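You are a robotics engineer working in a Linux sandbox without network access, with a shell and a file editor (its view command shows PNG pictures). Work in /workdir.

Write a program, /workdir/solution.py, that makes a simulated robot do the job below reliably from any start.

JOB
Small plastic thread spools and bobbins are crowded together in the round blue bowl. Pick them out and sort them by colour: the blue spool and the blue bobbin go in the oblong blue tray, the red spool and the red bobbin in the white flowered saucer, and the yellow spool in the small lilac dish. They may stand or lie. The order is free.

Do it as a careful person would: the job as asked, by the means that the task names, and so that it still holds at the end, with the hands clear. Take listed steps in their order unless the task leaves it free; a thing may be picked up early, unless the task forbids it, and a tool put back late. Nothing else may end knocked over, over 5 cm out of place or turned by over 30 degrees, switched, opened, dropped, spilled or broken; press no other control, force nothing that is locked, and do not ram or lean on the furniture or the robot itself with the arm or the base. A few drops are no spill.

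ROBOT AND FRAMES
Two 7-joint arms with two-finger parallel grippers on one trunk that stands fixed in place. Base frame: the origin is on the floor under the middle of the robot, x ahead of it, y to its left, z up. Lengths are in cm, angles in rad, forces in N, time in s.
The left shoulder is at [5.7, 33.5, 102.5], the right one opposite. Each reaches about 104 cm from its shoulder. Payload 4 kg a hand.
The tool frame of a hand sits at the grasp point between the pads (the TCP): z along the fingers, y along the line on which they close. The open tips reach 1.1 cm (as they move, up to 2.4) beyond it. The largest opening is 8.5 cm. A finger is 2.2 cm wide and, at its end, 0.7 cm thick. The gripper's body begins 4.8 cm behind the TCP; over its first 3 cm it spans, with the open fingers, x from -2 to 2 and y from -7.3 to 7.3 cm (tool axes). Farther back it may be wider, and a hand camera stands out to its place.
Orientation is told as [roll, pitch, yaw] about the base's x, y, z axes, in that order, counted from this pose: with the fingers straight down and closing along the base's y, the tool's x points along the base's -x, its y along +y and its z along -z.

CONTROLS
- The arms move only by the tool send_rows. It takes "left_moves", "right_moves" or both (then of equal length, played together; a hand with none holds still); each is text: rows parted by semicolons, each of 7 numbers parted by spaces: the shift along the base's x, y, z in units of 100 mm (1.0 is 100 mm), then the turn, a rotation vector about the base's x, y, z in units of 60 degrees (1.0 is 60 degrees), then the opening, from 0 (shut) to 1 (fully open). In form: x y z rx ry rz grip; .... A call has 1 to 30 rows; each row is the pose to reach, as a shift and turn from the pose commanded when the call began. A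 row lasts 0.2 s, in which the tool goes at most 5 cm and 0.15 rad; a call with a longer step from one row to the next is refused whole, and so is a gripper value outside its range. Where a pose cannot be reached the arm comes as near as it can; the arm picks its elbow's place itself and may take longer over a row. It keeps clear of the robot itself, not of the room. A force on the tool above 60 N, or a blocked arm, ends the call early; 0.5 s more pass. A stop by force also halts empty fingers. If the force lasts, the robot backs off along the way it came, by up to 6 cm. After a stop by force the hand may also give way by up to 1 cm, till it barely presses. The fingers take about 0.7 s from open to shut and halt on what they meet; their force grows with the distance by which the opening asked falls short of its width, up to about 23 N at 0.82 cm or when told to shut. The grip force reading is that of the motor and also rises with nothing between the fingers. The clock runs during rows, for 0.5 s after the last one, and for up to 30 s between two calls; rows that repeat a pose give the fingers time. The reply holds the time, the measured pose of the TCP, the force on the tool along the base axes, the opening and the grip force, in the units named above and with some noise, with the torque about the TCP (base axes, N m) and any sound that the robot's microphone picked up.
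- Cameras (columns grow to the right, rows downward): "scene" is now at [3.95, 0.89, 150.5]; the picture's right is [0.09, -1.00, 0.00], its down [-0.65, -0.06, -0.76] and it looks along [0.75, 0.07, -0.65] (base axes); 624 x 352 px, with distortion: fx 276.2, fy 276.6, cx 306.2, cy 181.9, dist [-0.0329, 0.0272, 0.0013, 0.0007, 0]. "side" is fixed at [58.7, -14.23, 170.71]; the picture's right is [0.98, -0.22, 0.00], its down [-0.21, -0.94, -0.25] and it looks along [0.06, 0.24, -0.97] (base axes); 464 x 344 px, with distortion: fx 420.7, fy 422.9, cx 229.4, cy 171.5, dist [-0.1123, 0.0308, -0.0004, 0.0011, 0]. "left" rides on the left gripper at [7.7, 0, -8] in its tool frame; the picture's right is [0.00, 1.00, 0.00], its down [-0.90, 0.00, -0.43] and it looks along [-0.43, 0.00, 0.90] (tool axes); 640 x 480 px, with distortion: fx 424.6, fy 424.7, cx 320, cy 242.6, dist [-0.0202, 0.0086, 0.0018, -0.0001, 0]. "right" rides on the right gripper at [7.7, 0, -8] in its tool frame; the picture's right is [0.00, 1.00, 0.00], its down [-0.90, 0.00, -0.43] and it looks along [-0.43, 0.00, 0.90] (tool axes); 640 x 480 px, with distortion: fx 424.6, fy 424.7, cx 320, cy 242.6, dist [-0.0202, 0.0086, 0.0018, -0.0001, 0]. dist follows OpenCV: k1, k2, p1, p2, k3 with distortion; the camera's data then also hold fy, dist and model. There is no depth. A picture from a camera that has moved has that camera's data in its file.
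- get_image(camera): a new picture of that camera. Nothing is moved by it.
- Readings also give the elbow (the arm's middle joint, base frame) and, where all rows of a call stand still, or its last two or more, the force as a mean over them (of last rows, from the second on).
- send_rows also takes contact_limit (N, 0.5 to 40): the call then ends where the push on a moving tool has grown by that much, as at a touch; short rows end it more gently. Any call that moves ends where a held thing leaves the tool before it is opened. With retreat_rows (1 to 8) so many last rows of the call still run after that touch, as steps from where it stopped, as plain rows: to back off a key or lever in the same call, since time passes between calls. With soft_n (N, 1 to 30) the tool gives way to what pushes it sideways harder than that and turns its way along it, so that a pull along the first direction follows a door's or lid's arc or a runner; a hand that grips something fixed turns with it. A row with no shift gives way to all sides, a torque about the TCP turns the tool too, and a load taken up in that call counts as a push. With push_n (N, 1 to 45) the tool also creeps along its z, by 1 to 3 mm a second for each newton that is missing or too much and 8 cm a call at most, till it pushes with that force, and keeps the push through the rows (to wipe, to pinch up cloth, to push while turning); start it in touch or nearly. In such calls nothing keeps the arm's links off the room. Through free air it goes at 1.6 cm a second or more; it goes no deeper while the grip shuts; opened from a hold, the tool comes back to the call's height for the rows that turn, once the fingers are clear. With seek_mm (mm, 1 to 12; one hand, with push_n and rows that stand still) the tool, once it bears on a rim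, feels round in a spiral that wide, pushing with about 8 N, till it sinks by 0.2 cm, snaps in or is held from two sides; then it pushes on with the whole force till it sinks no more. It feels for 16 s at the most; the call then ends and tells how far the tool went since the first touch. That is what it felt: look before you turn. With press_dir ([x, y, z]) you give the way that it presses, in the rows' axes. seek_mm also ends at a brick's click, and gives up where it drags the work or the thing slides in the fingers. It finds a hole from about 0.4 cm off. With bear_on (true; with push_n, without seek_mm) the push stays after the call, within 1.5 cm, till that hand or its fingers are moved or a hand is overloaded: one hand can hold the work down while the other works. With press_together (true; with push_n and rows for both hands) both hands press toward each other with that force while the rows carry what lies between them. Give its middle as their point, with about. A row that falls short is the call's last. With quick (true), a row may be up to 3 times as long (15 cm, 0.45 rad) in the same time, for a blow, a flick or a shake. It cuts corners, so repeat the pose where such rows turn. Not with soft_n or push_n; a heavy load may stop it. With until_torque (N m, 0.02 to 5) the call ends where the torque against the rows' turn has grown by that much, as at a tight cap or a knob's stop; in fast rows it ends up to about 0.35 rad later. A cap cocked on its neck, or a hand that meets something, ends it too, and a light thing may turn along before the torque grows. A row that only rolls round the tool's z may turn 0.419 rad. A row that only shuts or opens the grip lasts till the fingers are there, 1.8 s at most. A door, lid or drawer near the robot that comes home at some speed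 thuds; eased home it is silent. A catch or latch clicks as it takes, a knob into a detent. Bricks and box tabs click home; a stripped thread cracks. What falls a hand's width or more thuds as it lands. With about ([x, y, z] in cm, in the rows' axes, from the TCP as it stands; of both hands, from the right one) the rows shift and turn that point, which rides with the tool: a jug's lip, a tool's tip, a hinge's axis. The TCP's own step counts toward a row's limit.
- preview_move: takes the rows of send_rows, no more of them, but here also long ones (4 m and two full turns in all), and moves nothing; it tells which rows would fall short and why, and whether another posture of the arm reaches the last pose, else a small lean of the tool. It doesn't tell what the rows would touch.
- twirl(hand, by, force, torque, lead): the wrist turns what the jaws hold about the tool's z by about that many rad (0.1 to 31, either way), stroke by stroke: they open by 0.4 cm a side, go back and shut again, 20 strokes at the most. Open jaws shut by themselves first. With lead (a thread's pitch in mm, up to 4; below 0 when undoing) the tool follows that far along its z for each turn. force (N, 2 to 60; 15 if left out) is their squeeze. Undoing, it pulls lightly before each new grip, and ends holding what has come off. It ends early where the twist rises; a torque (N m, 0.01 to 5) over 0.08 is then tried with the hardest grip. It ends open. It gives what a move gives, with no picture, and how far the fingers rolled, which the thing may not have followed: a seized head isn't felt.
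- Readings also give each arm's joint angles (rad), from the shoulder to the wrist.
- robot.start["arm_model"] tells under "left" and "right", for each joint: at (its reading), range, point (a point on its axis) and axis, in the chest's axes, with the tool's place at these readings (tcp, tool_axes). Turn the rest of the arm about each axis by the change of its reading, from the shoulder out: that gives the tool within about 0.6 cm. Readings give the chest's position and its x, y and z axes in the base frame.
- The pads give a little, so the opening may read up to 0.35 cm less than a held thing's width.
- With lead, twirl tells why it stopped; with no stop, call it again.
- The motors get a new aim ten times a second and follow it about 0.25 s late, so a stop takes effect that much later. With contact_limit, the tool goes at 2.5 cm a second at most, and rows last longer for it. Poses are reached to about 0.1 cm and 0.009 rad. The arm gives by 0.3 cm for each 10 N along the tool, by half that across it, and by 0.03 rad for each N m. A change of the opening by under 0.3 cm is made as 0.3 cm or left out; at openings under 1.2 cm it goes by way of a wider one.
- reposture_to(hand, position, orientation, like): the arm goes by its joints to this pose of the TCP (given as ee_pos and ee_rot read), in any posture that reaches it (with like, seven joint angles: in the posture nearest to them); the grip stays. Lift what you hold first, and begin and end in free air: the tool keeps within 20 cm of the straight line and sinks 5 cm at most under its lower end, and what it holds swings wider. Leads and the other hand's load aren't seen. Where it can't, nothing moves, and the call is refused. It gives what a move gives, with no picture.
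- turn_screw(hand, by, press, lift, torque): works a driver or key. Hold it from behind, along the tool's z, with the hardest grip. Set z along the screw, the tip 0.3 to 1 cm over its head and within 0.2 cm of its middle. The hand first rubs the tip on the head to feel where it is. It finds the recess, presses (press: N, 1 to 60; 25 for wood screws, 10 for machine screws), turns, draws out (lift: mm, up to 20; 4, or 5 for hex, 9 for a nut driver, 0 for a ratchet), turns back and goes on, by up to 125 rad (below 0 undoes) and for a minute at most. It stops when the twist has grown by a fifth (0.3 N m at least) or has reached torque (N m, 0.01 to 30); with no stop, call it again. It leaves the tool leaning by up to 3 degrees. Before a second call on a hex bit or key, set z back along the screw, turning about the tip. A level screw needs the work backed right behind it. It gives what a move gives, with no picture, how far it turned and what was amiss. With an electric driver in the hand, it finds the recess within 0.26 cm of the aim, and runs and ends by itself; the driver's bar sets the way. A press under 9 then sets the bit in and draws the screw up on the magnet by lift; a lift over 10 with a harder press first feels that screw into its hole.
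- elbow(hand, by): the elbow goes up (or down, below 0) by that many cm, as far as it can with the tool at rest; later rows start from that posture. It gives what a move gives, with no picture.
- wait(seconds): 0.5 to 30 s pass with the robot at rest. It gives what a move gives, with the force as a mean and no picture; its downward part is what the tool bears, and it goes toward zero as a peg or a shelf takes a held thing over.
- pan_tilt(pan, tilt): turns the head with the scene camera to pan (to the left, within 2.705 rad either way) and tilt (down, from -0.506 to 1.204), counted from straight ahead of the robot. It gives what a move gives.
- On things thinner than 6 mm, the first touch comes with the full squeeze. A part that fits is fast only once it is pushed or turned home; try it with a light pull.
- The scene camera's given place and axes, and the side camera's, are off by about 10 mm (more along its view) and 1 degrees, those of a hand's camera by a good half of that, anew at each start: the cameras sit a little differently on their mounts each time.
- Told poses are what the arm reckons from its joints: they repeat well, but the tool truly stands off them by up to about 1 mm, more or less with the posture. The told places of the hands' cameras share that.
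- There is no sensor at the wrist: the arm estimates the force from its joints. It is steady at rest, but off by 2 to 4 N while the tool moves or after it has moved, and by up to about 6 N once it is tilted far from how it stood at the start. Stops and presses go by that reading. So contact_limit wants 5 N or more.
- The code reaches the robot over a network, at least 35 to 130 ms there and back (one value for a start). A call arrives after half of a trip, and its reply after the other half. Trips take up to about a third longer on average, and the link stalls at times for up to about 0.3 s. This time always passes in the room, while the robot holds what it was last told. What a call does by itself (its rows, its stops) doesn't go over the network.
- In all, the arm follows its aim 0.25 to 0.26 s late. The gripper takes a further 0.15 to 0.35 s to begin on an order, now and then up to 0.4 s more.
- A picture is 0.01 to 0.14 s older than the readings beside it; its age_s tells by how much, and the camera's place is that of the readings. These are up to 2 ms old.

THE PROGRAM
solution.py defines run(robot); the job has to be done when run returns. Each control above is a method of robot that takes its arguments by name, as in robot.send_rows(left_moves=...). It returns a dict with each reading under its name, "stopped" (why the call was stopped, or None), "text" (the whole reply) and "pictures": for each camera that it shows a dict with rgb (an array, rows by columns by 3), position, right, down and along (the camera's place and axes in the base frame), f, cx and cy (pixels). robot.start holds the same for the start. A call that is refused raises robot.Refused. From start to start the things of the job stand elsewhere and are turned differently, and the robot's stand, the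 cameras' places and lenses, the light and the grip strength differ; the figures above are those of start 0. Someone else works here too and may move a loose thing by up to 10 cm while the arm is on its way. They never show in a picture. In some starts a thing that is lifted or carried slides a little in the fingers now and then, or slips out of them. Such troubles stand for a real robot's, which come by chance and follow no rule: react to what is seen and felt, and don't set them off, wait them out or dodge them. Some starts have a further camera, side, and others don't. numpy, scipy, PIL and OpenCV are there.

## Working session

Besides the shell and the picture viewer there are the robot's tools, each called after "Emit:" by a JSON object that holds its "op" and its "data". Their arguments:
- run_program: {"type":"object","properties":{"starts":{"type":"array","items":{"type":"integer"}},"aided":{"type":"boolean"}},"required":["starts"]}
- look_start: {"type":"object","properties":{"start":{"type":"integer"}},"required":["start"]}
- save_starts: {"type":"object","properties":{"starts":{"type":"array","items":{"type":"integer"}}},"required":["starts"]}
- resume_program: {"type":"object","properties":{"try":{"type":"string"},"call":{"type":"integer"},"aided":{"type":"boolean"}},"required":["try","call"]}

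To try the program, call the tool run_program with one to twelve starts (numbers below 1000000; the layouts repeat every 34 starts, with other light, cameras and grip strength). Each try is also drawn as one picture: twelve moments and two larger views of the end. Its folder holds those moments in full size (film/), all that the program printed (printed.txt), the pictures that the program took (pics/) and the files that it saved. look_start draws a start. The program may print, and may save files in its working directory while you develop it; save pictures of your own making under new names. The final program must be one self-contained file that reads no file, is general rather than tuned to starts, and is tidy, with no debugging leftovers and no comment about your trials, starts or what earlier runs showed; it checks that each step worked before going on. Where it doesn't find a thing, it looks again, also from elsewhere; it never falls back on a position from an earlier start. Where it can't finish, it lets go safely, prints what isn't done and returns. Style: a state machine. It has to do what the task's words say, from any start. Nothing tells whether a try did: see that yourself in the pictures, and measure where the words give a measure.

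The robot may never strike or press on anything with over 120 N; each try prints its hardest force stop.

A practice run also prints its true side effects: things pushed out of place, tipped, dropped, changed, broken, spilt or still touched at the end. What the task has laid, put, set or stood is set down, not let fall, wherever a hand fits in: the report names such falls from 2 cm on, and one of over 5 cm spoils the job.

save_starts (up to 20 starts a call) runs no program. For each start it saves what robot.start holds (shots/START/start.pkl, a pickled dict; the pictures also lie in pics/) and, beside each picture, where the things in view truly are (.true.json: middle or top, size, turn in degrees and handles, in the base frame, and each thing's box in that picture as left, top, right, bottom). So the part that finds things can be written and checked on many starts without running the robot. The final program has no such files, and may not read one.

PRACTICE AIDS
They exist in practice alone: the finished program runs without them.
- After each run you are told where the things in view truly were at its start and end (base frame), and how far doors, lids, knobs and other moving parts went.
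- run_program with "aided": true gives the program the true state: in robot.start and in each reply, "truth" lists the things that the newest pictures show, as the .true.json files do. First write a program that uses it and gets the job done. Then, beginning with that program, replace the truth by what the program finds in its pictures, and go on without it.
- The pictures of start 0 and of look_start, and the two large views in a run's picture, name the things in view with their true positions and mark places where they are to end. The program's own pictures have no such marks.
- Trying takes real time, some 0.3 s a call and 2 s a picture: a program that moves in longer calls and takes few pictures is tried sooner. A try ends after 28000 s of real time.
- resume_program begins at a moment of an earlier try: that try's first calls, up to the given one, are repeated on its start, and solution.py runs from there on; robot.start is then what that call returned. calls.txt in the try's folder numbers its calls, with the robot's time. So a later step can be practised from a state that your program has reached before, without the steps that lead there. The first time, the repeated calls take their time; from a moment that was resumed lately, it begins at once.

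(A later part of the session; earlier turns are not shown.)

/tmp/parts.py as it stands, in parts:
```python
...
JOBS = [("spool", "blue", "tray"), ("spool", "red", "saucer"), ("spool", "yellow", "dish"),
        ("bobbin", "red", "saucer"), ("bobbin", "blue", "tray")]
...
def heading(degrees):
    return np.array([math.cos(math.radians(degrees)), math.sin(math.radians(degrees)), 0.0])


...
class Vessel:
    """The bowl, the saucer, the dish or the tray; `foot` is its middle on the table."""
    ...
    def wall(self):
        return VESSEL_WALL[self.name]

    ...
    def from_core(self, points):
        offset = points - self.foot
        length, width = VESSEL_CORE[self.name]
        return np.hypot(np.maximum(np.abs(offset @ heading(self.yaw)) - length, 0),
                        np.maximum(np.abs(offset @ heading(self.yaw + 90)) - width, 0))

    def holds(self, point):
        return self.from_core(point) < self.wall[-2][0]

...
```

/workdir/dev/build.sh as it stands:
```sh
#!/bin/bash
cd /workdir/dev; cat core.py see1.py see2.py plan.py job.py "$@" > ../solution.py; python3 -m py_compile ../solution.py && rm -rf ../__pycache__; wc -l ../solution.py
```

Emit:
{"op": "run_program", "data": {"starts": [47,48,49,50,51,52,53,54,55,56], "aided": true}}

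```text
start 47: the program ran to its end; ended at 281 s after 159 calls; force stops 0; side effects: none; picture: runs/017_start47/film.png
truly, at the start (base frame, cm): thread spool middle [74.4, -2.9, 78.1], turned -90.0 degrees; bobbin tray top [78.6, -20.1, 75.2], turned 163.0 degrees; thread spool middle [74.4, 2.5, 78.1], turned -90.0 degrees; pin saucer top [77.7, 20.7, 75.6], turned -2.0 degrees; thread spool middle [76.7, -0.2, 78.1], turned -90.0 degrees; lilac dish top [87.3, -7.9, 75.4], turned -179.0 degrees; wound bobbin middle [71.5, -1.8, 76.0], turned -90.0 degrees; wound bobbin middle [71.5, 1.4, 76.0], turned -90.0 degrees
truly, at the end (base frame, cm): thread spool middle [79.0, -22.8, 78.1], turned -136.0 degrees; bobbin tray top [78.6, -20.1, 75.2], turned 163.0 degrees; thread spool middle [77.6, 22.5, 78.4], turned -25.0 degrees; pin saucer top [77.7, 20.7, 75.6], turned -3.0 degrees; thread spool middle [87.1, -7.8, 78.1], turned -73.0 degrees; lilac dish top [87.3, -7.9, 75.4], turned -179.0 degrees; wound bobbin middle [77.7, -18.6, 76.0], turned -145.0 degrees; wound bobbin middle [76.3, 19.2, 76.2], turned -3.0 degrees
drop ('spool', 'red') 0.11
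drop ('bobbin', 'blue') 0.61
All five are sorted.

start 48: the program ran to its end; ended at 266 s after 143 calls; force stops 0; side effects: none; picture: runs/017_start48/film.png
truly, at the start (base frame, cm): thread spool middle [69.4, -2.9, 78.1], turned -90.0 degrees; bobbin tray top [78.1, -17.3, 75.2], turned 73.0 degrees; thread spool middle [69.4, 2.5, 78.1], turned -90.0 degrees; pin saucer top [74.0, 27.9, 75.6], turned 160.0 degrees; thread spool middle [71.7, -0.2, 78.1], turned -90.0 degrees; lilac dish top [82.0, -5.2, 75.4], turned -90.0 degrees; wound bobbin middle [66.5, -1.8, 76.0], turned -90.0 degrees; wound bobbin middle [66.5, 1.4, 76.0], turned -90.0 degrees; button bowl middle [69.0, -0.2, 76.7], turned -90.0 degrees; bobbin tray middle [78.1, -17.3, 75.8], turned 73.0 degrees; lilac dish middle [82.0, -5.2, 76.1], turned -90.0 degrees; flowered saucer middle [74.0, 27.9, 76.4], turned 160.0 degrees
truly, at the end (base frame, cm): thread spool middle [77.5, -16.9, 76.6], turned 74.0 degrees; bobbin tray top [78.3, -17.1, 75.2], turned 76.0 degrees; thread spool middle [74.1, 29.9, 78.4], turned -24.0 degrees; pin saucer top [74.0, 27.9, 75.6], turned 160.0 degrees; thread spool middle [84.7, -5.1, 77.1], turned -67.0 degrees; lilac dish top [84.7, -5.1, 75.4], turned -100.0 degrees; wound bobbin middle [81.7, -16.8, 76.0], turned -103.0 degrees; wound bobbin middle [74.2, 26.3, 76.2], turned -136.0 degrees; flowered saucer middle [74.0, 27.9, 76.4], turned 160.0 degrees
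drop ('spool', 'blue') 0.71
drop ('spool', 'yellow') 0.56
All five are sorted.

start 49: the program ran to its end; ended at 269 s after 144 calls; force stops 0; side effects: none; picture: runs/017_start49/film.png
truly, at the start (base frame, cm): thread spool middle [74.4, -2.9, 78.1], turned -90.0 degrees; bobbin tray top [81.0, -18.6, 75.2], turned 70.0 degrees; thread spool middle [74.4, 2.5, 78.1], turned -90.0 degrees; pin saucer top [74.2, 21.5, 75.6], turned 173.0 degrees; thread spool middle [76.7, -0.2, 78.1], turned -90.0 degrees; lilac dish top [87.0, -5.2, 75.4], turned -90.0 degrees; wound bobbin middle [71.5, -1.8, 76.0], turned -90.0 degrees; wound bobbin middle [71.5, 1.4, 76.0], turned -90.0 degrees; flowered saucer middle [74.2, 21.5, 76.4], turned 173.0 degrees; button bowl middle [74.0, -0.2, 76.7], turned -90.0 degrees; bobbin tray middle [81.0, -18.6, 75.8], turned 70.0 degrees
truly, at the end (base frame, cm): thread spool middle [81.9, -19.3, 76.6], turned -20.0 degrees; bobbin tray top [80.3, -18.4, 75.2], turned 70.0 degrees; thread spool middle [74.4, 23.3, 78.4], turned -36.0 degrees; pin saucer top [74.2, 21.5, 75.6], turned 173.0 degrees; thread spool middle [87.1, -5.5, 78.1], turned -71.0 degrees; lilac dish top [87.0, -5.2, 75.4], turned -90.0 degrees; wound bobbin middle [78.1, -17.6, 76.0], turned -154.0 degrees; wound bobbin middle [74.3, 19.6, 76.2], turned -110.0 degrees; flowered saucer middle [74.2, 21.5, 76.4], turned 173.0 degrees
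drop ('spool', 'blue') 0.56
drop ('bobbin', 'blue') 0.07
All five are sorted.

start 50: the program ran to its end; ended at 255 s after 144 calls; force stops 0; side effects: none; picture: runs/017_start50/film.png
truly, at the start (base frame, cm): thread spool middle [64.4, 2.1, 78.1], turned -90.0 degrees; bobbin tray top [73.3, -8.4, 75.2], turned 75.0 degrees; thread spool middle [64.4, 7.5, 78.1], turned -90.0 degrees; pin saucer top [63.3, 28.9, 75.6], turned -104.0 degrees; thread spool middle [66.7, 4.8, 78.1], turned -90.0 degrees; lilac dish top [75.5, 2.1, 75.4], turned -78.0 degrees; wound bobbin middle [61.5, 3.2, 76.0], turned -90.0 degrees; wound bobbin middle [61.5, 6.4, 76.0], turned -90.0 degrees; flowered saucer middle [63.3, 28.9, 76.4], turned -104.0 degrees; button bowl middle [64.0, 4.8, 76.7], turned -90.0 degrees
truly, at the end (base frame, cm): thread spool middle [69.7, -7.9, 76.6], turned -23.0 degrees; bobbin tray top [73.3, -8.8, 75.2], turned 71.0 degrees; thread spool middle [63.1, 30.8, 78.4], turned -24.0 degrees; pin saucer top [63.3, 28.9, 75.6], turned -104.0 degrees; thread spool middle [75.6, 2.1, 78.1], turned -114.0 degrees; lilac dish top [75.5, 2.1, 75.4], turned -78.0 degrees; wound bobbin middle [74.5, -9.1, 76.0], turned -82.0 degrees; wound bobbin middle [63.3, 27.0, 76.2], turned 151.0 degrees; flowered saucer middle [63.3, 28.9, 76.4], turned -104.0 degrees
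drop ('spool', 'blue') 0.71
drop ('bobbin', 'red') 0.17
All five are sorted.

start 51: the program ran to its end; ended at 258 s after 145 calls; force stops 0; side effects: none; picture: runs/017_start51/film.png
truly, at the start (base frame, cm): thread spool middle [74.4, -2.9, 78.1], turned -90.0 degrees; bobbin tray top [82.4, -18.0, 75.2], turned 176.0 degrees; thread spool middle [74.4, 2.5, 78.1], turned -90.0 degrees; pin saucer top [75.8, 21.0, 75.6], turned -105.0 degrees; thread spool middle [76.7, -0.2, 78.1], turned -90.0 degrees; lilac dish top [87.0, -5.2, 75.4], turned -90.0 degrees; wound bobbin middle [71.5, -1.8, 76.0], turned -90.0 degrees; wound bobbin middle [71.5, 1.4, 76.0], turned -90.0 degrees
truly, at the end (base frame, cm): thread spool middle [81.6, -19.2, 76.6], turned -49.0 degrees; bobbin tray top [82.0, -17.8, 75.2], turned 176.0 degrees; thread spool middle [75.5, 22.8, 78.4], turned -37.0 degrees; pin saucer top [75.8, 21.0, 75.6], turned -105.0 degrees; thread spool middle [87.0, -5.2, 78.1], turned -70.0 degrees; lilac dish top [87.0, -5.2, 75.4], turned -90.0 degrees; wound bobbin middle [81.0, -15.5, 76.0], turned -146.0 degrees; wound bobbin middle [75.7, 18.9, 76.2], turned -111.0 degrees; flowered saucer middle [75.8, 21.0, 76.4], turned -105.0 degrees
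drop ('spool', 'blue') 0.23
drop ('bobbin', 'red') 0.08
All five are sorted.

start 52: the program ran to its end; ended at 267 s after 145 calls; force stops 0; side effects: none; picture: runs/017_start52/film.png
truly, at the start (base frame, cm): thread spool middle [69.4, -7.9, 78.1], turned -90.0 degrees; bobbin tray top [75.6, -29.2, 75.2], turned -148.0 degrees; thread spool middle [69.4, -2.5, 78.1], turned -90.0 degrees; pin saucer top [71.0, 12.8, 75.6], turned -90.0 degrees; thread spool middle [71.7, -5.2, 78.1], turned -90.0 degrees; lilac dish top [82.5, -14.1, 75.4], turned 177.0 degrees; wound bobbin middle [66.5, -6.8, 76.0], turned -90.0 degrees; wound bobbin middle [66.5, -3.6, 76.0], turned -90.0 degrees; bobbin tray middle [75.6, -29.2, 75.8], turned -148.0 degrees; flowered saucer middle [71.0, 12.8, 76.4], turned -90.0 degrees; button bowl middle [69.0, -5.2, 76.7], turned -90.0 degrees; lilac dish middle [82.5, -14.1, 76.1], turned 177.0 degrees
truly, at the end (base frame, cm): thread spool middle [76.2, -30.1, 76.6], turned -57.0 degrees; bobbin tray top [75.6, -29.2, 75.2], turned -148.0 degrees; thread spool middle [70.7, 14.6, 78.4], turned -45.0 degrees; pin saucer top [71.0, 12.8, 75.6], turned -90.0 degrees; thread spool middle [82.5, -14.0, 78.1], turned -76.0 degrees; lilac dish top [82.5, -14.1, 75.4], turned 177.0 degrees; wound bobbin middle [73.7, -26.6, 76.3], turned -144.0 degrees; wound bobbin middle [72.2, 11.3, 76.2], turned -92.0 degrees; bobbin tray middle [75.6, -29.2, 75.8], turned -148.0 degrees
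drop ('spool', 'blue') 0.19
drop ('bobbin', 'blue') 0.05
All five are sorted.

start 53: the program ran to its end; ended at 298 s after 157 calls; force stops 0; side effects: none; picture: runs/017_start53/film.png
truly, at the start (base frame, cm): thread spool middle [69.4, -2.9, 78.1], turned -90.0 degrees; bobbin tray top [76.5, -16.6, 75.2], turned 164.0 degrees; thread spool middle [69.4, 2.5, 78.1], turned -90.0 degrees; pin saucer top [76.6, 28.0, 75.6], turned 11.0 degrees; thread spool middle [71.7, -0.2, 78.1], turned -90.0 degrees; lilac dish top [82.0, -5.2, 75.4], turned -90.0 degrees; wound bobbin middle [66.5, -1.8, 76.0], turned -90.0 degrees; wound bobbin middle [66.5, 1.4, 76.0], turned -90.0 degrees; flowered saucer middle [76.6, 28.0, 76.4], turned 11.0 degrees; button bowl middle [69.0, -0.2, 76.7], turned -90.0 degrees; thread spool middle [82.5, 9.8, 77.7], turned -90.0 degrees
truly, at the end (base frame, cm): thread spool middle [76.1, -18.0, 76.6], turned 73.0 degrees; bobbin tray top [76.5, -17.3, 75.2], turned 162.0 degrees; thread spool middle [76.6, 29.9, 78.4], turned -25.0 degrees; pin saucer top [76.6, 28.0, 75.6], turned 11.0 degrees; thread spool middle [82.1, -5.3, 78.1], turned -70.0 degrees; lilac dish top [82.0, -5.2, 75.4], turned -90.0 degrees; wound bobbin middle [77.0, -15.0, 76.0], turned -103.0 degrees; wound bobbin middle [77.9, 26.5, 76.2], turned -104.0 degrees; flowered saucer middle [76.6, 28.0, 76.4], turned 11.0 degrees
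drop ('spool', 'blue') 0.27
drop ('spool', 'yellow') 0.0
All five are sorted.

start 54: the program ran to its end; ended at 234 s after 123 calls; force stops 0; side effects: none; picture: runs/017_start54/film.png
truly, at the start (base frame, cm): thread spool middle [69.4, -2.9, 78.1], turned -90.0 degrees; bobbin tray top [71.8, -22.8, 75.2], turned -120.0 degrees; thread spool middle [69.4, 2.5, 78.1], turned -90.0 degrees; pin saucer top [69.9, 22.1, 75.6], turned 96.0 degrees; thread spool middle [71.7, -0.2, 78.1], turned -90.0 degrees; lilac dish top [82.0, -5.2, 75.4], turned -90.0 degrees; wound bobbin middle [66.5, -1.8, 76.0], turned -90.0 degrees; wound bobbin middle [66.5, 1.4, 76.0], turned -90.0 degrees; flowered saucer middle [69.9, 22.1, 76.4], turned 96.0 degrees; button bowl middle [69.0, -0.2, 76.7], turned -90.0 degrees; thread spool middle [82.5, 9.8, 77.7], turned -90.0 degrees; bobbin tray middle [71.8, -22.8, 75.8], turned -120.0 degrees
truly, at the end (base frame, cm): thread spool middle [72.3, -24.6, 78.1], turned -150.0 degrees; bobbin tray top [71.8, -22.8, 75.2], turned -120.0 degrees; thread spool middle [69.8, 22.3, 76.9], turned 37.0 degrees; pin saucer top [69.9, 22.1, 75.6], turned 96.0 degrees; thread spool middle [82.1, -5.3, 78.1], turned -70.0 degrees; lilac dish top [82.0, -5.2, 75.4], turned -90.0 degrees; wound bobbin middle [69.6, -21.8, 76.0], turned -150.0 degrees; wound bobbin middle [69.0, 19.4, 76.6], turned 4.0 degrees; flowered saucer middle [69.9, 22.1, 76.4], turned 96.0 degrees; bobbin tray middle [71.8, -22.8, 75.8], turned -120.0 degrees
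drop ('spool', 'red') 0.69
drop ('bobbin', 'red') 0.82
All five are sorted.

start 55: the program ran to its end; ended at 264 s after 145 calls; force stops 0; side effects: none; picture: runs/017_start55/film.png
truly, at the start (base frame, cm): thread spool middle [74.4, -2.9, 78.1], turned -90.0 degrees; bobbin tray top [79.0, -20.0, 75.2], turned -151.0 degrees; thread spool middle [74.4, 2.5, 78.1], turned -90.0 degrees; pin saucer top [80.2, 23.4, 75.6], turned -86.0 degrees; thread spool middle [76.7, -0.2, 78.1], turned -90.0 degrees; lilac dish top [87.4, -5.8, 75.4], turned 179.0 degrees; wound bobbin middle [71.5, -1.8, 76.0], turned -90.0 degrees; wound bobbin middle [71.5, 1.4, 76.0], turned -90.0 degrees; bobbin tray middle [79.0, -20.0, 75.8], turned -151.0 degrees; button bowl middle [74.0, -0.2, 76.7], turned -90.0 degrees; flowered saucer middle [80.2, 23.4, 76.4], turned -86.0 degrees
truly, at the end (base frame, cm): thread spool middle [79.5, -21.2, 76.6], turned -66.0 degrees; bobbin tray top [78.9, -20.0, 75.2], turned -151.0 degrees; thread spool middle [80.2, 25.1, 78.4], turned -35.0 degrees; pin saucer top [80.2, 23.4, 75.6], turned -86.0 degrees; thread spool middle [87.4, -5.9, 77.0], turned -69.0 degrees; lilac dish top [87.3, -5.9, 75.4], turned 177.0 degrees; wound bobbin middle [77.9, -18.0, 76.0], turned -162.0 degrees; wound bobbin middle [78.9, 22.0, 76.2], turned 27.0 degrees
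drop ('spool', 'blue') 0.27
drop ('spool', 'yellow') 0.23
All five are sorted.

start 56: the program ran to its end; ended at 271 s after 150 calls; force stops 0; side effects: none; picture: runs/017_start56/film.png
truly, at the start (base frame, cm): thread spool middle [74.4, -2.9, 78.1], turned -90.0 degrees; bobbin tray top [74.5, -19.8, 75.2], turned -88.0 degrees; thread spool middle [74.4, 2.5, 78.1], turned -90.0 degrees; pin saucer top [76.3, 22.9, 75.6], turned 179.0 degrees; thread spool middle [76.7, -0.2, 78.1], turned -90.0 degrees; lilac dish top [87.0, -5.2, 75.4], turned -90.0 degrees; wound bobbin middle [71.5, -1.8, 76.0], turned -90.0 degrees; wound bobbin middle [71.5, 1.4, 76.0], turned -90.0 degrees; flowered saucer middle [76.3, 22.9, 76.4], turned 179.0 degrees; bobbin tray middle [74.5, -19.8, 75.8], turned -88.0 degrees; button bowl middle [74.0, -0.2, 76.7], turned -90.0 degrees
truly, at the end (base frame, cm): thread spool middle [73.3, -19.6, 76.6], turned -79.0 degrees; bobbin tray top [74.5, -19.8, 75.2], turned -88.0 degrees; thread spool middle [76.2, 24.8, 78.4], turned -37.0 degrees; pin saucer top [76.2, 22.9, 75.6], turned 178.0 degrees; thread spool middle [87.0, -5.1, 78.1], turned -71.0 degrees; lilac dish top [87.0, -5.2, 75.4], turned -90.0 degrees; wound bobbin middle [77.6, -19.5, 76.0], turned -121.0 degrees; wound bobbin middle [74.9, 21.6, 76.2], turned -2.0 degrees; flowered saucer middle [76.2, 22.9, 76.4], turned 178.0 degrees; bobbin tray middle [74.5, -19.8, 75.8], turned -88.0 degrees
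drop ('spool', 'blue') 0.2
drop ('spool', 'yellow') 0.04
All five are sorted.
```

```bash
cd /workdir; cat > dev/shift.py <<'E'


RNG = []
def HOOK(S, name):
    if not RNG:
        RNG.append(np.random.default_rng(int(abs(S.robot.start['left_ee_pos'][0] * 1e4 + S.robot.start['right_ee_pos'][1] * 100)) + SALT))
        RNG.append([(JOBS[i], RNG[0].choice(['carry', 'carry', 'carry', 'approach', 'hover', 'verify'])) for i in RNG[0].choice(5, 3, replace=False)] + [(None, 'check')])
    for job, st in RNG[1]:
        if st == name and (job is None or job == S.job):
            rng = RNG[0]; RNG[1].remove((job, st))
            vn = 'bowl' if st in ('approach', 'hover') else rng.choice(['tray', 'saucer', 'dish']) if job is None else job[2]
            v = S.world.vessels.get(vn)
            if v is None: return
            for _ in range(100):
                d = rng.uniform(3, 10) * heading(rng.uniform(0, 360))
                w = Vessel(vn, v.foot + d, v.yaw + rng.uniform(-20, 20) * (vn == 'tray'))
                rim = w.foot + np.array([heading(a) * r for a in range(0, 360, 20) for r in np.arange(0, 9, .5)])
                rim = rim[w.from_core(rim) < w.wall[-1][0]]
                if all(o is v or o.from_core(rim).min() > o.wall[-1][0] for o in S.world.vessels.values()) and 58 < w.foot[0] < 88: break
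            else: return
            for r in S.world.reels:
                if v.holds(r.centre): r.centre = r.centre + d
            S.world.vessels[vn] = w
            TRACE.append(f'SHIFT {vn} {d.round(1)}'); print('shift', st, job and job[:2], vn, d[:2].round(1))
            return
SALT = 0
E
dev/build.sh devlog.py shift.py
```

```text
1499 ../solution.py
```

Emit:
{"op": "run_program", "data": {"starts": [57,58,59,60,61,62,63,64], "aided": true}}

```text
start 57: the program ran to its end; ended at 270 s after 148 calls; force stops 0; side effects: none; picture: runs/018_start57/film.png
truly, at the start (base frame, cm): thread spool middle [74.4, -2.9, 78.1], turned -90.0 degrees; bobbin tray top [79.7, -21.3, 75.2], turned 45.0 degrees; thread spool middle [74.4, 2.5, 78.1], turned -90.0 degrees; pin saucer top [74.1, 19.6, 75.6], turned -74.0 degrees; thread spool middle [76.7, -0.2, 78.1], turned -90.0 degrees; lilac dish top [87.0, -5.2, 75.4], turned -90.0 degrees; wound bobbin middle [71.5, -1.8, 76.0], turned -90.0 degrees; wound bobbin middle [71.5, 1.4, 76.0], turned -90.0 degrees; bobbin tray middle [79.7, -21.3, 75.8], turned 45.0 degrees; button bowl middle [74.0, -0.2, 76.7], turned -90.0 degrees; flowered saucer middle [74.1, 19.6, 76.4], turned -74.0 degrees
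truly, at the end (base frame, cm): thread spool middle [80.6, -23.9, 78.1], turned -143.0 degrees; bobbin tray top [79.7, -21.3, 75.2], turned 45.0 degrees; thread spool middle [74.0, 21.3, 78.4], turned -38.0 degrees; pin saucer top [74.1, 19.6, 75.6], turned -74.0 degrees; thread spool middle [87.1, -5.1, 78.1], turned -71.0 degrees; lilac dish top [87.0, -5.2, 75.4], turned -90.0 degrees; wound bobbin middle [77.9, -19.7, 76.0], turned -166.0 degrees; wound bobbin middle [74.0, 17.5, 76.2], turned -128.0 degrees; flowered saucer middle [74.1, 19.6, 76.4], turned -74.0 degrees
shift carry ('spool', 'red') saucer [-1.3  6.8]
shift carry ('spool', 'yellow') dish [-3.5 -5.2]
shift carry ('bobbin', 'blue') tray [-6.9 -1.7]
shift check None tray [-6.3 -6. ]
All five are sorted.

start 58: the program ran to its end; ended at 262 s after 149 calls; force stops 0; side effects: none; picture: runs/018_start58/film.png
truly, at the start (base frame, cm): thread spool middle [69.4, -2.9, 78.1], turned -90.0 degrees; bobbin tray top [78.4, -19.8, 75.2], turned -74.0 degrees; thread spool middle [69.4, 2.5, 78.1], turned -90.0 degrees; pin saucer top [69.5, 22.1, 75.6], turned 150.0 degrees; thread spool middle [71.7, -0.2, 78.1], turned -90.0 degrees; lilac dish top [81.3, -8.1, 75.4], turned 111.0 degrees; wound bobbin middle [66.5, -1.8, 76.0], turned -90.0 degrees; wound bobbin middle [66.5, 1.4, 76.0], turned -90.0 degrees; flowered saucer middle [69.5, 22.1, 76.4], turned 150.0 degrees; button bowl middle [69.0, -0.2, 76.7], turned -90.0 degrees; thread spool middle [82.5, 9.8, 77.7], turned -90.0 degrees; bobbin tray middle [78.4, -19.8, 75.8], turned -74.0 degrees
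truly, at the end (base frame, cm): thread spool middle [78.5, -20.9, 78.1], turned -134.0 degrees; bobbin tray top [78.4, -19.9, 75.2], turned -74.0 degrees; thread spool middle [69.6, 24.1, 78.4], turned -30.0 degrees; pin saucer top [69.5, 22.1, 75.6], turned 150.0 degrees; thread spool middle [81.3, -7.9, 78.1], turned -72.0 degrees; lilac dish top [81.3, -8.1, 75.4], turned 111.0 degrees; wound bobbin middle [75.2, -20.5, 76.0], turned -117.0 degrees; wound bobbin middle [69.4, 20.0, 76.2], turned -127.0 degrees; flowered saucer middle [69.5, 22.1, 76.4], turned 150.0 degrees
shift carry ('spool', 'yellow') dish [3.2 0.5]
shift approach ('bobbin', 'red') bowl [4.8 5.6]
shift approach ('bobbin', 'blue') bowl [ 2.5 -2.8]
shift check None dish [-7.7 -5.6]
All five are sorted.

start 59: the program ran to its end; ended at 443 s after 336 calls; force stops 0; side effects: none; picture: runs/018_start59/film.png
truly, at the start (base frame, cm): thread spool middle [64.4, -2.9, 78.1], turned -90.0 degrees; bobbin tray top [65.8, -26.0, 75.2], turned 21.0 degrees; thread spool middle [64.4, 2.5, 78.1], turned -90.0 degrees; pin saucer top [65.0, 19.9, 75.6], turned -16.0 degrees; thread spool middle [66.7, -0.2, 78.1], turned -90.0 degrees; lilac dish top [77.0, -5.2, 75.4], turned -90.0 degrees; wound bobbin middle [61.5, -1.8, 76.0], turned -90.0 degrees; wound bobbin middle [61.5, 1.4, 76.0], turned -90.0 degrees; bobbin tray middle [65.8, -26.0, 75.8], turned 21.0 degrees; button bowl middle [64.0, -0.2, 76.7], turned -90.0 degrees; flowered saucer middle [65.0, 19.9, 76.4], turned -16.0 degrees; lilac dish middle [77.0, -5.2, 76.1], turned -90.0 degrees
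truly, at the end (base frame, cm): thread spool middle [65.6, -28.8, 78.1], turned -154.0 degrees; bobbin tray top [65.8, -26.0, 75.2], turned 21.0 degrees; thread spool middle [65.0, 21.6, 78.4], turned -40.0 degrees; pin saucer top [65.0, 19.9, 75.6], turned -16.0 degrees; thread spool middle [77.0, -5.4, 78.1], turned -68.0 degrees; lilac dish top [77.0, -5.2, 75.4], turned -90.0 degrees; wound bobbin middle [65.3, -24.8, 76.0], turned -51.0 degrees; wound bobbin middle [64.9, 17.9, 76.2], turned -129.0 degrees; bobbin tray middle [65.8, -26.0, 75.8], turned 21.0 degrees; flowered saucer middle [65.0, 19.9, 76.4], turned -16.0 degrees
shift approach ('spool', 'blue') bowl [-4.8 -4. ]
shift hover ('spool', 'red') bowl [-2.8 -2.5]
shift hover ('spool', 'yellow') bowl [ 1.5 -6.3]
shift check None tray [ 2.7 -9.2]
All five are sorted.

start 60: the program ran to its end; ended at 286 s after 163 calls; force stops 0; side effects: none; picture: runs/018_start60/film.png
truly, at the start (base frame, cm): thread spool middle [64.4, -2.9, 78.1], turned -90.0 degrees; bobbin tray top [66.4, -20.0, 75.2], turned 44.0 degrees; thread spool middle [64.4, 2.5, 78.1], turned -90.0 degrees; pin saucer top [65.4, 23.7, 75.6], turned 72.0 degrees; thread spool middle [66.7, -0.2, 78.1], turned -90.0 degrees; lilac dish top [76.6, -4.7, 75.4], turned 100.0 degrees; wound bobbin middle [61.5, -1.8, 76.0], turned -90.0 degrees; wound bobbin middle [61.5, 1.4, 76.0], turned -90.0 degrees; flowered saucer middle [65.4, 23.7, 76.4], turned 72.0 degrees; bobbin tray middle [66.4, -20.0, 75.8], turned 44.0 degrees; button bowl middle [64.0, -0.2, 76.7], turned -90.0 degrees; thread spool middle [77.5, 9.8, 77.7], turned -90.0 degrees; lilac dish middle [76.6, -4.7, 76.1], turned 100.0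 degrees; lint roller middle [85.0, 37.0, 77.6], turned -87.0 degrees
truly, at the end (base frame, cm): thread spool middle [67.1, -22.5, 78.1], turned -134.0 degrees; bobbin tray top [66.4, -20.0, 75.2], turned 44.0 degrees; thread spool middle [65.5, 25.7, 78.4], turned -30.0 degrees; pin saucer top [65.4, 23.7, 75.6], turned 72.0 degrees; thread spool middle [76.5, -4.6, 78.1], turned -68.0 degrees; lilac dish top [76.6, -4.7, 75.4], turned 100.0 degrees; wound bobbin middle [65.4, -19.1, 76.0], turned -158.0 degrees; wound bobbin middle [65.4, 21.8, 76.2], turned -125.0 degrees; flowered saucer middle [65.4, 23.7, 76.4], turned 72.0 degrees; bobbin tray middle [66.4, -20.0, 75.8], turned 44.0 degrees
shift carry ('spool', 'blue') tray [1.8 7.9]
shift carry ('spool', 'red') saucer [-1.  -6.9]
shift carry ('spool', 'yellow') dish [ 5.4 -6.8]
shift check None tray [-5.5  5.8]
All five are sorted.

start 61: the program ran to its end; ended at 281 s after 157 calls; force stops 0; side effects: none; picture: runs/018_start61/film.png
truly, at the start (base frame, cm): thread spool middle [69.4, -7.9, 78.1], turned -90.0 degrees; bobbin tray top [73.3, -27.0, 75.2], turned -70.0 degrees; thread spool middle [69.4, -2.5, 78.1], turned -90.0 degrees; pin saucer top [69.0, 18.7, 75.6], turned 71.0 degrees; thread spool middle [71.7, -5.2, 78.1], turned -90.0 degrees; lilac dish top [81.4, -14.7, 75.4], turned -175.0 degrees; wound bobbin middle [66.5, -6.8, 76.0], turned -90.0 degrees; wound bobbin middle [66.5, -3.6, 76.0], turned -90.0 degrees; flowered saucer middle [69.0, 18.7, 76.4], turned 71.0 degrees; button bowl middle [69.0, -5.2, 76.7], turned -90.0 degrees; bobbin tray middle [73.3, -27.0, 75.8], turned -70.0 degrees; thread spool middle [82.5, 4.8, 77.7],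 turned -90.0 degrees
truly, at the end (base frame, cm): thread spool middle [73.9, -28.3, 78.1], turned -155.0 degrees; bobbin tray top [73.3, -27.0, 75.2], turned -70.0 degrees; thread spool middle [68.9, 20.4, 78.4], turned -40.0 degrees; pin saucer top [69.0, 18.7, 75.6], turned 71.0 degrees; thread spool middle [81.4, -14.9, 78.1], turned -76.0 degrees; lilac dish top [81.4, -14.7, 75.4], turned -175.0 degrees; wound bobbin middle [70.2, -28.2, 76.0], turned -107.0 degrees; wound bobbin middle [69.0, 16.7, 76.2], turned -141.0 degrees; bobbin tray middle [73.3, -27.0, 75.8], turned -70.0 degrees; flowered saucer middle [69.0, 18.7, 76.4], turned 71.0 degrees
shift carry ('spool', 'blue') tray [-3.6 -8.3]
shift approach ('spool', 'yellow') bowl [-3.9  4. ]
shift carry ('bobbin', 'blue') tray [-2.3  8.1]
shift check None tray [-6.8  5.5]
All five are sorted.

start 62: the program ran to its end; ended at 224 s after 127 calls; force stops 0; side effects: none; picture: runs/018_start62/film.png
truly, at the start (base frame, cm): thread spool middle [74.4, -2.9, 78.1], turned -90.0 degrees; bobbin tray top [73.7, -14.6, 75.2], turned -89.0 degrees; thread spool middle [74.4, 2.5, 78.1], turned -90.0 degrees; pin saucer top [77.6, 28.0, 75.6], turned 42.0 degrees; thread spool middle [76.7, -0.2, 78.1], turned -90.0 degrees; lilac dish top [87.0, -5.2, 75.4], turned -90.0 degrees; wound bobbin middle [71.5, -1.8, 76.0], turned -90.0 degrees; wound bobbin middle [71.5, 1.4, 76.0], turned -90.0 degrees; bobbin tray middle [73.7, -14.6, 75.8], turned -89.0 degrees; flowered saucer middle [77.6, 28.0, 76.4], turned 42.0 degrees; button bowl middle [74.0, -0.2, 76.7], turned -90.0 degrees
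truly, at the end (base frame, cm): thread spool middle [73.8, -15.7, 78.1], turned -136.0 degrees; bobbin tray top [73.7, -14.6, 75.2], turned -89.0 degrees; thread spool middle [77.8, 30.1, 78.4], turned -32.0 degrees; pin saucer top [77.6, 28.0, 75.6], turned 42.0 degrees; thread spool middle [86.9, -5.1, 78.1], turned -55.0 degrees; lilac dish top [87.0, -5.2, 75.4], turned -90.0 degrees; wound bobbin middle [70.5, -14.5, 76.0], turned -116.0 degrees; wound bobbin middle [76.5, 26.8, 76.2], turned -11.0 degrees; flowered saucer middle [77.6, 28.0, 76.4], turned 42.0 degrees
shift carry ('spool', 'blue') tray [-3.   1.1]
shift verify ('bobbin', 'red') saucer [7.5 0.8]
shift approach ('bobbin', 'blue') bowl [ 2.6 -3.9]
shift check None saucer [-3.1  7.5]
All five are sorted.

start 63: the program ran to its end; ended at 264 s after 149 calls; force stops 0; side effects: none; picture: runs/018_start63/film.png
truly, at the start (base frame, cm): thread spool middle [74.4, 2.1, 78.1], turned -90.0 degrees; bobbin tray top [73.8, -11.0, 75.2], turned 139.0 degrees; thread spool middle [74.4, 7.5, 78.1], turned -90.0 degrees; pin saucer top [73.5, 32.6, 75.6], turned -159.0 degrees; thread spool middle [76.7, 4.8, 78.1], turned -90.0 degrees; lilac dish top [87.0, -0.2, 75.4], turned -90.0 degrees; wound bobbin middle [71.5, 3.2, 76.0], turned -90.0 degrees; wound bobbin middle [71.5, 6.4, 76.0], turned -90.0 degrees; bobbin tray middle [73.8, -11.0, 75.8], turned 139.0 degrees; flowered saucer middle [73.5, 32.6, 76.4], turned -159.0 degrees; button bowl middle [74.0, 4.8, 76.7], turned -90.0 degrees
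truly, at the end (base frame, cm): thread spool middle [73.2, -13.6, 78.1], turned -120.0 degrees; bobbin tray top [73.8, -11.0, 75.2], turned 139.0 degrees; thread spool middle [73.6, 34.5, 78.4], turned -28.0 degrees; pin saucer top [73.5, 32.6, 75.6], turned -159.0 degrees; thread spool middle [87.0, -0.3, 78.1], turned -68.0 degrees; lilac dish top [87.0, -0.2, 75.4], turned -90.0 degrees; wound bobbin middle [75.5, -9.3, 76.0], turned -36.0 degrees; wound bobbin middle [73.6, 30.6, 76.2], turned -4.0 degrees; flowered saucer middle [73.5, 32.6, 76.4], turned -159.0 degrees
shift verify ('spool', 'blue') tray [6.  0.9]
shift approach ('bobbin', 'red') bowl [-8.3  5.3]
shift carry ('bobbin', 'blue') tray [ 1.9 -7. ]
shift check None saucer [-1.   3.8]
All five are sorted.

start 64: the program ran to its end; ended at 266 s after 155 calls; force stops 0; side effects: none; picture: runs/018_start64/film.png
truly, at the start (base frame, cm): thread spool middle [64.4, -2.9, 78.1], turned -90.0 degrees; bobbin tray top [68.0, -19.7, 75.2], turned 75.0 degrees; thread spool middle [64.4, 2.5, 78.1], turned -90.0 degrees; pin saucer top [70.6, 23.5, 75.6], turned -172.0 degrees; thread spool middle [66.7, -0.2, 78.1], turned -90.0 degrees; lilac dish top [75.8, -2.1, 75.4], turned -162.0 degrees; wound bobbin middle [61.5, -1.8, 76.0], turned -90.0 degrees; wound bobbin middle [61.5, 1.4, 76.0], turned -90.0 degrees; bobbin tray middle [68.0, -19.7, 75.8], turned 75.0 degrees; flowered saucer middle [70.6, 23.5, 76.4], turned -172.0 degrees; button bowl middle [64.0, -0.2, 76.7], turned -90.0 degrees
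truly, at the end (base frame, cm): thread spool middle [68.9, -21.3, 78.1], turned -132.0 degrees; bobbin tray top [68.0, -19.7, 75.2], turned 75.0 degrees; thread spool middle [69.8, 22.3, 76.9], turned 41.0 degrees; pin saucer top [70.6, 23.5, 75.6], turned -172.0 degrees; thread spool middle [75.7, -2.3, 78.1], turned -66.0 degrees; lilac dish top [75.8, -2.1, 75.4], turned -162.0 degrees; wound bobbin middle [65.8, -19.2, 76.0], turned -135.0 degrees; wound bobbin middle [71.9, 25.8, 76.6], turned -52.0 degrees; flowered saucer middle [70.6, 23.5, 76.4], turned -172.0 degrees; bobbin tray middle [68.0, -19.7, 75.8], turned 75.0 degrees
shift approach ('spool', 'blue') bowl [-3.3 -7.3]
shift carry ('spool', 'yellow') dish [-1.7  4.1]
shift carry ('bobbin', 'red') saucer [ 1.7 -4.9]
shift check None saucer [4.3 3.5]
All five are sorted.
```

```bash
cd /workdir; for s in 59 64; do grep -n -e SHIFT -e "^[a-z]" runs/018_start$s/trace.txt | sed -e "s/[(),']//g" | awk '{split($1,a,":"); key=$3" "$2; if (key!=last) printf "\n[%s] ", key; last=key; printf "%s%s ", (a[2]=="choose"?"":a[1]":"), (a[2]=="choose"?"":a[2])}' | cut -c1-1500; echo; echo; done
```

```text
[None None] 1:survey 
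[right None]  
[blue spool] 30:approach 
[[-4.8 bowl] 31:SHIFT 
[blue spool]  39:approach 45:hover 52:descend 55:grasp 59:lift 66:carry 74:set_down 80:verify  
[red spool] 90:approach 96:hover 
[[-2.8 bowl] 97:SHIFT 
[red spool]  106:search  114:approach 120:hover 127:descend 130:grasp 134:lift 141:carry 149:set_down 155:verify  
[yellow spool] 164:approach 170:hover 
[[ bowl] 171:SHIFT 
[yellow spool]  180:search  188:approach 194:hover 201:descend 204:grasp 208:lift 215:carry 223:set_down 229:verify  
[red bobbin] 238:approach 244:hover 251:descend 254:grasp 258:lift 265:carry 273:set_down 279:verify  287:inspect  
[blue bobbin] 296:approach 302:hover 309:descend 312:grasp 316:lift 323:carry 331:set_down 337:verify  345:check 
[[ tray] 346:SHIFT 
[blue bobbin]  360:search  368:search  376:search  384:search  392:search  400:search  408:search  416:search  424:search  432:search  440:search  448:search  456:search  464:search  472:search  480:search  488:search  496:search  504:search  512:search  520:search  528:search  536:search  544:search  552:search  560:search  568:search  576:search  584:search  592:search  600:search  608:search  616:search  624:search  632:search  640:search  648:search  656:search  664:search  672:search  680:search  688:search  696:search  704:search  712:search  720:search  728:search  736:search  744:search  752:search  760:search  768:search  776:search  784:search  792:search  800:search  808:search  816:search  824:search  832:search  840:search  848:search  856:search  864:search  872:search  880:search  888:search  896:search  904:search  912:search  920:search  928:search  936:search  944:search  952:search  960:search  968:search  976:search  984:search  992:search  1000:search  1008:search  1016:search  1024:search  1032:search  1040:search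  1048:search  1056:search  1064:search  1072:search  1080:search  1088:search  1096:search  1104:search  1112:search  1120:search  1128:search  1136:search  1144:search  1152:search  1160:search  



[None None] 1:survey 
[right None]  
[blue spool] 30:approach 
[[-3.3 bowl] 31:SHIFT 
[blue spool]  39:approach 45:hover 52:descend 55:grasp 59:lift 66:carry 74:set_down 80:verify  
[red spool] 90:approach 96:hover 103:descend 106:grasp 110:lift 117:carry 125:set_down 131:verify  
[yellow spool] 141:approach 147:hover 154:descend 157:grasp 161:lift 168:carry 
[[-1.7 dish] 169:SHIFT 
[yellow spool] 177:carry 183:step_back 188:carry 196:set_down 202:verify  
[red bobbin] 211:approach 217:hover 224:descend 227:grasp 231:lift 238:carry 
[[ saucer] 239:SHIFT 
[red bobbin] 247:carry 253:step_back 258:carry 266:set_down 272:carry 280:set_down 286:carry 294:set_down 300:verify  
[red spool] 308:approach 314:hover 321:descend 324:grasp 328:lift 335:carry 343:set_down 349:verify  357:inspect  
[blue bobbin] 366:approach 372:hover 379:descend 382:grasp 386:lift 393:carry 401:set_down 407:verify  415:check 
[[4.3 saucer] 416:SHIFT 
[blue bobbin]  
```

```bash
cd /workdir; sed -n 343,400p runs/018_start59/trace.txt | grep -v cpu | sed -e 's/ q \[[^]]*\]//' | cut -c1-250; echo ....; tail -32 runs/018_start59/trace.txt | grep -v cpu | sed -e 's/ q \[[^]]*\]//' | cut -c1-250; echo; sed -n 236,306p runs/018_start64/trace.txt | grep -v cpu | sed -e 's/ q \[[^]]*\]//' | cut -c1-250
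```

```text
choose ('bobbin', 'blue', 'tray') right
check ('bobbin', 'blue', 'tray') right
SHIFT tray [ 2.7 -9.2  0. ]
    233.4 send right pos [64.48, -37.84, 87.38] open 8.48 F [0.3, 0.9, -0.4]  
    pic 43
    236.6 send right pos [73.44, -6.67, 87.37] open 8.48 F [1.1, 0.2, 0.1]  
    pic 44
    240.3 send right pos [47.96, -42.03, 102.94] open 8.48 F [0.4, 0.2, -0.1]  
    242.4 repo right pos [48.01, -42.0, 102.99] open 8.48 F [0.6, -1.4, 0.1]  
    245.2 send left pos [61.36, 22.16, 87.46] open 8.53 F [-1.3, 0.6, -0.2]  
    pic 45
      W s green [77.4, 9.6, 77.7] | b None [58.6, -4.4, 75.9] | s red [64.9, 21.5, 78.3] | s yellow [76.8, -5.4, 78.1] | b red [64.8, 17.7, 76.1] | s blue [65.4, -28.6, 77.7]
      V saucer [64.94, 19.71, 74.95] 0 | dish [76.74, -5.22, 74.95] 0 | bowl [63.81, -0.32, 74.95] 0
choose ('bobbin', 'blue', 'tray') left
search ('bobbin', 'blue', 'tray') left
    247.1 send left pos [57.83, 22.9, 94.48] open 8.53 F [0.2, 1.2, -0.9]  
    pic 46
      W s green [77.4, 9.6, 77.7] | b blue [58.6, -4.4, 75.9] | s red [64.9, 21.5, 78.3] | s yellow [76.8, -5.4, 78.1] | b red [64.8, 17.7, 76.1] | s blue [65.4, -28.6, 77.7]
      V saucer [64.92, 19.76, 74.95] 0 | dish [76.74, -5.22, 74.95] 0 | bowl [63.81, -0.32, 74.95] 0
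choose ('bobbin', 'blue', 'tray') left
search ('bobbin', 'blue', 'tray') left
    248.8 send left pos [60.35, 16.75, 94.45] open 8.53 F [-1.3, 1.9, 0.3]  
    pic 47
      W s green [77.4, 9.6, 77.7] | b blue [58.6, -4.4, 75.9] | s red [64.9, 21.5, 78.3] | s yellow [76.8, -5.4, 78.1] | b red [64.8, 17.7, 76.1] | s blue [65.4, -28.6, 77.7]
      V saucer [64.98, 19.76, 74.95] 0 | dish [76.74, -5.22, 74.95] 0 | bowl [63.92, -0.3, 74.95] 0
choose ('bobbin', 'blue', 'tray') left
search ('bobbin', 'blue', 'tray') left
    251.1 send left pos [60.22, 31.83, 94.48] open 8.53 F [-1.7, 1.2, 0.8]  
    pic 48
      W s green [77.4, 9.6, 77.7] | b blue [58.6, -4.4, 75.9] | s yellow [76.8, -5.4, 78.1] | b red [64.8, 17.8, 76.1] | s blue [65.4, -28.6, 77.7]
      V saucer [64.93, 19.77, 74.95] 0 | dish [76.74, -5.22, 74.95] 0 | bowl [63.92, -0.3, 74.95] 0
choose ('bobbin', 'blue', 'tray') left
search ('bobbin', 'blue', 'tray') left
    253.1 send left pos [56.64, 31.89, 94.43] open 8.53 F [-1.9, 1.8, -0.8]  
    pic 49
      W s green [77.4, 9.6, 77.7] | b blue [58.6, -4.4, 75.9] | s yellow [76.8, -5.4, 78.1] | b red [64.8, 17.7, 76.1] | s blue [65.4, -28.6, 77.7] | s red [64.9, 21.5, 78.3]
      V saucer [64.91, 19.78, 74.95] 0 | dish [76.74, -5.22, 74.95] 0 | bowl [63.92, -0.3, 74.95] 0
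choose ('bobbin', 'blue', 'tray') left
search ('bobbin', 'blue', 'tray') left
    254.8 send left pos [60.31, 31.82, 94.42] open 8.53 F [-2.7, 1.8, 0.8]  
    pic 50
      W s green [77.4, 9.6, 77.7] | b blue [58.6, -4.4, 75.9] | s yellow [76.8, -5.4, 78.1] | b red [64.8, 17.8, 76.1] | s blue [65.4, -28.6, 77.7]
      V saucer [64.92, 19.78, 74.95] 0 | dish [76.74, -5.22, 74.95] 0 | bowl [63.92, -0.3, 74.95] 0
choose ('bobbin', 'blue', 'tray') left
search ('bobbin', 'blue', 'tray') left
....
    pic 143
      W s green [77.4, 9.7, 77.7] | b blue [58.6, -4.4, 75.9] | s yellow [76.8, -5.4, 78.1] | b red [64.9, 17.7, 76.1] | s blue [65.4, -28.6, 77.7] | s red [64.9, 21.6, 78.3]
      V saucer [65.01, 19.79, 74.95] 0 | dish [76.91, -5.33, 74.95] 0 | bowl [63.89, -0.29, 74.95] 0
choose ('bobbin', 'blue', 'tray') left
search ('bobbin', 'blue', 'tray') left
    430.6 send left pos [60.82, 1.55, 94.42] open 8.53 F [-0.2, 3.1, -1.7]  
    pic 144
      W s green [77.4, 9.6, 77.7] | b blue [58.6, -4.4, 75.9] | s yellow [76.8, -5.4, 78.1] | b red [64.9, 17.7, 76.1] | s blue [65.4, -28.6, 77.7] | s red [64.9, 21.6, 78.3] | b blue [65.2, -25.1, 75.5]
      V saucer [65.01, 19.79, 74.95] 0 | dish [76.9, -5.31, 74.95] 0 | bowl [63.94, -0.29, 74.95] 0
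choose ('bobbin', 'blue', 'tray') left
search ('bobbin', 'blue', 'tray') left
    432.7 send left pos [72.64, 1.28, 94.46] open 8.53 F [-2.8, 1.8, -1.7]  
    pic 145
      W s green [77.5, 9.7, 77.7] | b blue [58.6, -4.4, 75.9] | s yellow [77.0, -5.4, 78.1] | b red [64.9, 17.7, 76.1] | s blue [65.4, -28.6, 77.7] | s red [64.9, 21.6, 78.3] | b blue [65.2, -25.1, 75.5]
      V saucer [65.01, 19.79, 74.95] 0 | dish [76.9, -5.31, 74.95] 0 | bowl [63.94, -0.29, 74.95] 0
choose ('bobbin', 'blue', 'tray') left
search ('bobbin', 'blue', 'tray') left
    436.5 send left pos [47.97, 42.01, 103.02] open 8.53 F [-0.3, -0.8, -0.7]  
    439.2 send right pos [60.43, -17.31, 94.36] open 8.48 F [0.6, -0.7, -0.3]  
    pic 146
      W s green [77.5, 9.7, 77.7] | b blue [58.6, -4.4, 75.9] | s yellow [77.0, -5.4, 78.1] | b red [64.9, 17.7, 76.1] | s blue [65.4, -29.0, 77.9] | s red [64.9, 21.6, 78.3] | b blue [65.1, -24.8, 75.7]
      V saucer [65.01, 19.79, 74.95] 0 | dish [76.9, -5.31, 74.95] 0 | bowl [63.86, -0.3, 74.95] 0 | tray [65.59, -26.02, 74.95] 111
choose ('bobbin', 'blue', 'tray') right
    442.9 send right pos [48.04, -42.0, 102.95] open 8.48 F [0.1, -0.6, 0.6]  

      H [-0.    0.    2.03] [-0. -0.  1.] {'red': 1388}
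carry ('bobbin', 'red', 'saucer') left
SHIFT saucer [ 1.7 -4.9  0. ]
    168.6 send left pos [72.36, 16.63, 81.97] open 2.05 F [-0.4, -0.7, -0.8]  
    pic 31
      W b None [61.5, -1.9, 75.9] | s blue [69.0, -21.2, 77.9] | s red [72.4, 20.4, 78.3] | s yellow [75.7, -2.2, 78.1]
      V tray [68.06, -19.69, 74.92] 165 | bowl [64.01, -0.29, 74.92] 0 | dish [75.77, -2.05, 74.92] 0
      R [72.38 16.59 78.15] b-89 l0 o2.7 c0.61
      H [-0.    0.    2.03] [-0. -0.  1.] {'red': 2131}
carry ('bobbin', 'red', 'saucer') left
      W b None [61.5, -1.9, 75.9] | s blue [69.0, -21.2, 77.9] | s red [72.4, 20.4, 78.3] | s yellow [75.7, -2.2, 78.1]
      V tray [68.06, -19.69, 74.92] 165 | bowl [64.01, -0.29, 74.92] 0 | dish [75.77, -2.05, 74.92] 0
      R [72.38 16.59 78.15] b-89 l0 o2.7 c0.61
      H [-0.    0.    2.03] [-0. -0.  1.] {'red': 2131}
step_back ('bobbin', 'red', 'saucer') left
    170.7 send left pos [72.29, 22.59, 84.45] open 2.05 F [0.5, 0.3, 0.0]  
    pic 32
      H [-0.    0.    2.03] [-0. -0.  1.] {'red': 2825}
carry ('bobbin', 'red', 'saucer') left
    172.9 send left pos [70.62, 24.5, 82.0] open 2.05 F [-0.1, 0.8, -2.0]  
    pic 33
      W b None [61.5, -1.9, 75.9] | s blue [69.0, -21.2, 77.9] | s yellow [75.7, -2.2, 78.1]
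      V tray [68.06, -19.69, 74.92] 165 | bowl [64.01, -0.29, 74.92] 0 | dish [75.77, -2.05, 74.92] 0 | saucer [70.68, 23.45, 74.92] 0
      R [70.68 24.45 78.15] b-83 l0 o3.2 c1.02
      H [-0.    0.    2.03] [-0. -0.  1.] {'red': 3570}
set_down ('bobbin', 'red', 'saucer') left
    174.4 send left pos [70.68, 24.44, 80.97] open 2.05 F [-0.2, -0.6, -0.5] stopped in row 4 (left hand): the force on the tool changed by as much as was asked; the commanded pose now lies on the row's line, as far along as th 
    176.0 send left pos [70.67, 24.48, 83.2] open 2.05 F [0.5, 0.3, -0.7]  
    pic 34
      H [ 0.   -0.    3.13] [-0. -0.  1.] {'red': 3869}
carry ('bobbin', 'red', 'saucer') left
    179.8 send left pos [70.68, 25.43, 83.15] open 2.05 F [0.2, 0.0, -0.8]  
    pic 35
      W b None [61.5, -1.9, 75.9] | s blue [69.0, -21.2, 77.9] | s yellow [75.7, -2.2, 78.1]
      V tray [68.06, -19.69, 74.92] 165 | bowl [64.01, -0.29, 74.92] 0 | dish [75.77, -2.05, 74.92] 0 | saucer [70.55, 23.37, 74.92] 0
      R [70.68 25.35 79.25] b-7 l0 o3.2 c1.27
      H [ 0.   -0.    3.13] [-0. -0.  1.] {'red': 4512}
set_down ('bobbin', 'red', 'saucer') left
    181.9 send left pos [70.76, 25.39, 81.13] open 2.05 F [1.1, -0.1, 0.2] stopped in row 6 (left hand): the force on the tool changed by as much as was asked; the commanded pose now lies on the row's line, as far along as th 
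    183.4 send left pos [70.66, 25.41, 84.25] open 2.05 F [0.6, 1.5, -1.3]  
    pic 36
      H [-0.01 -0.    4.23] [-0. -0.  1.] {'red': 5026}
carry ('bobbin', 'red', 'saucer') left
    185.2 send left pos [70.51, 25.29, 84.18] open 2.05 F [0.3, 0.8, -1.4]  
    pic 37
      W b None [61.5, -1.9, 75.9] | s blue [69.0, -21.2, 77.9] | s yellow [75.7, -2.2, 78.1]
      V tray [68.06, -19.69, 74.92] 165 | bowl [64.01, -0.29, 74.92] 0 | dish [75.77, -2.05, 74.92] 0 | saucer [70.58, 23.39, 74.92] 0
      R [70.59 25.28 80.35] b-7 l0 o3.2 c2.00
      H [-0.01 -0.    4.23] [-0. -0.  1.] {'red': 5546}
set_down ('bobbin', 'red', 'saucer') left
    187.2 send left pos [70.52, 25.33, 81.33] open 2.05 F [0.6, -0.3, -0.2]  
    188.7 send left pos [70.6, 25.27, 81.11] open 2.05 F [0.3, -0.1, 0.3] stopped in row 5 (left hand): the force on the tool changed by as much as was asked; the commanded pose now lies on the row's line, as far along as th 
    190.2 send left pos [70.51, 25.28, 81.11] open 3.19 F [0.1, 0.0, -0.8]  
    191.4 send left pos [70.51, 25.29, 84.44] open 3.19 F [1.1, 1.3, -0.7]  
verify ('bobbin', 'red', 'saucer') left
    193.2 send left pos [66.92, 25.74, 87.44] open 8.53 F [-0.1, 0.6, -0.1]  
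    pic 38
      W b None [61.5, -1.9, 75.9] | s blue [69.0, -21.2, 77.9] | s yellow [75.7, -2.2, 78.1] | s red [68.6, 26.7, 77.5] ax[-0.5, 0.81, 0.29] | b red [71.9, 25.7, 76.4] ax[-0.76, -0.65, 0.0]
      V tray [68.06, -19.69, 74.92] 165 | bowl [64.01, -0.29, 74.92] 0 | dish [75.77, -2.05, 74.92] 0 | saucer [70.62, 23.39, 74.92] 0
choose ('bobbin', 'red', 'saucer') left
```

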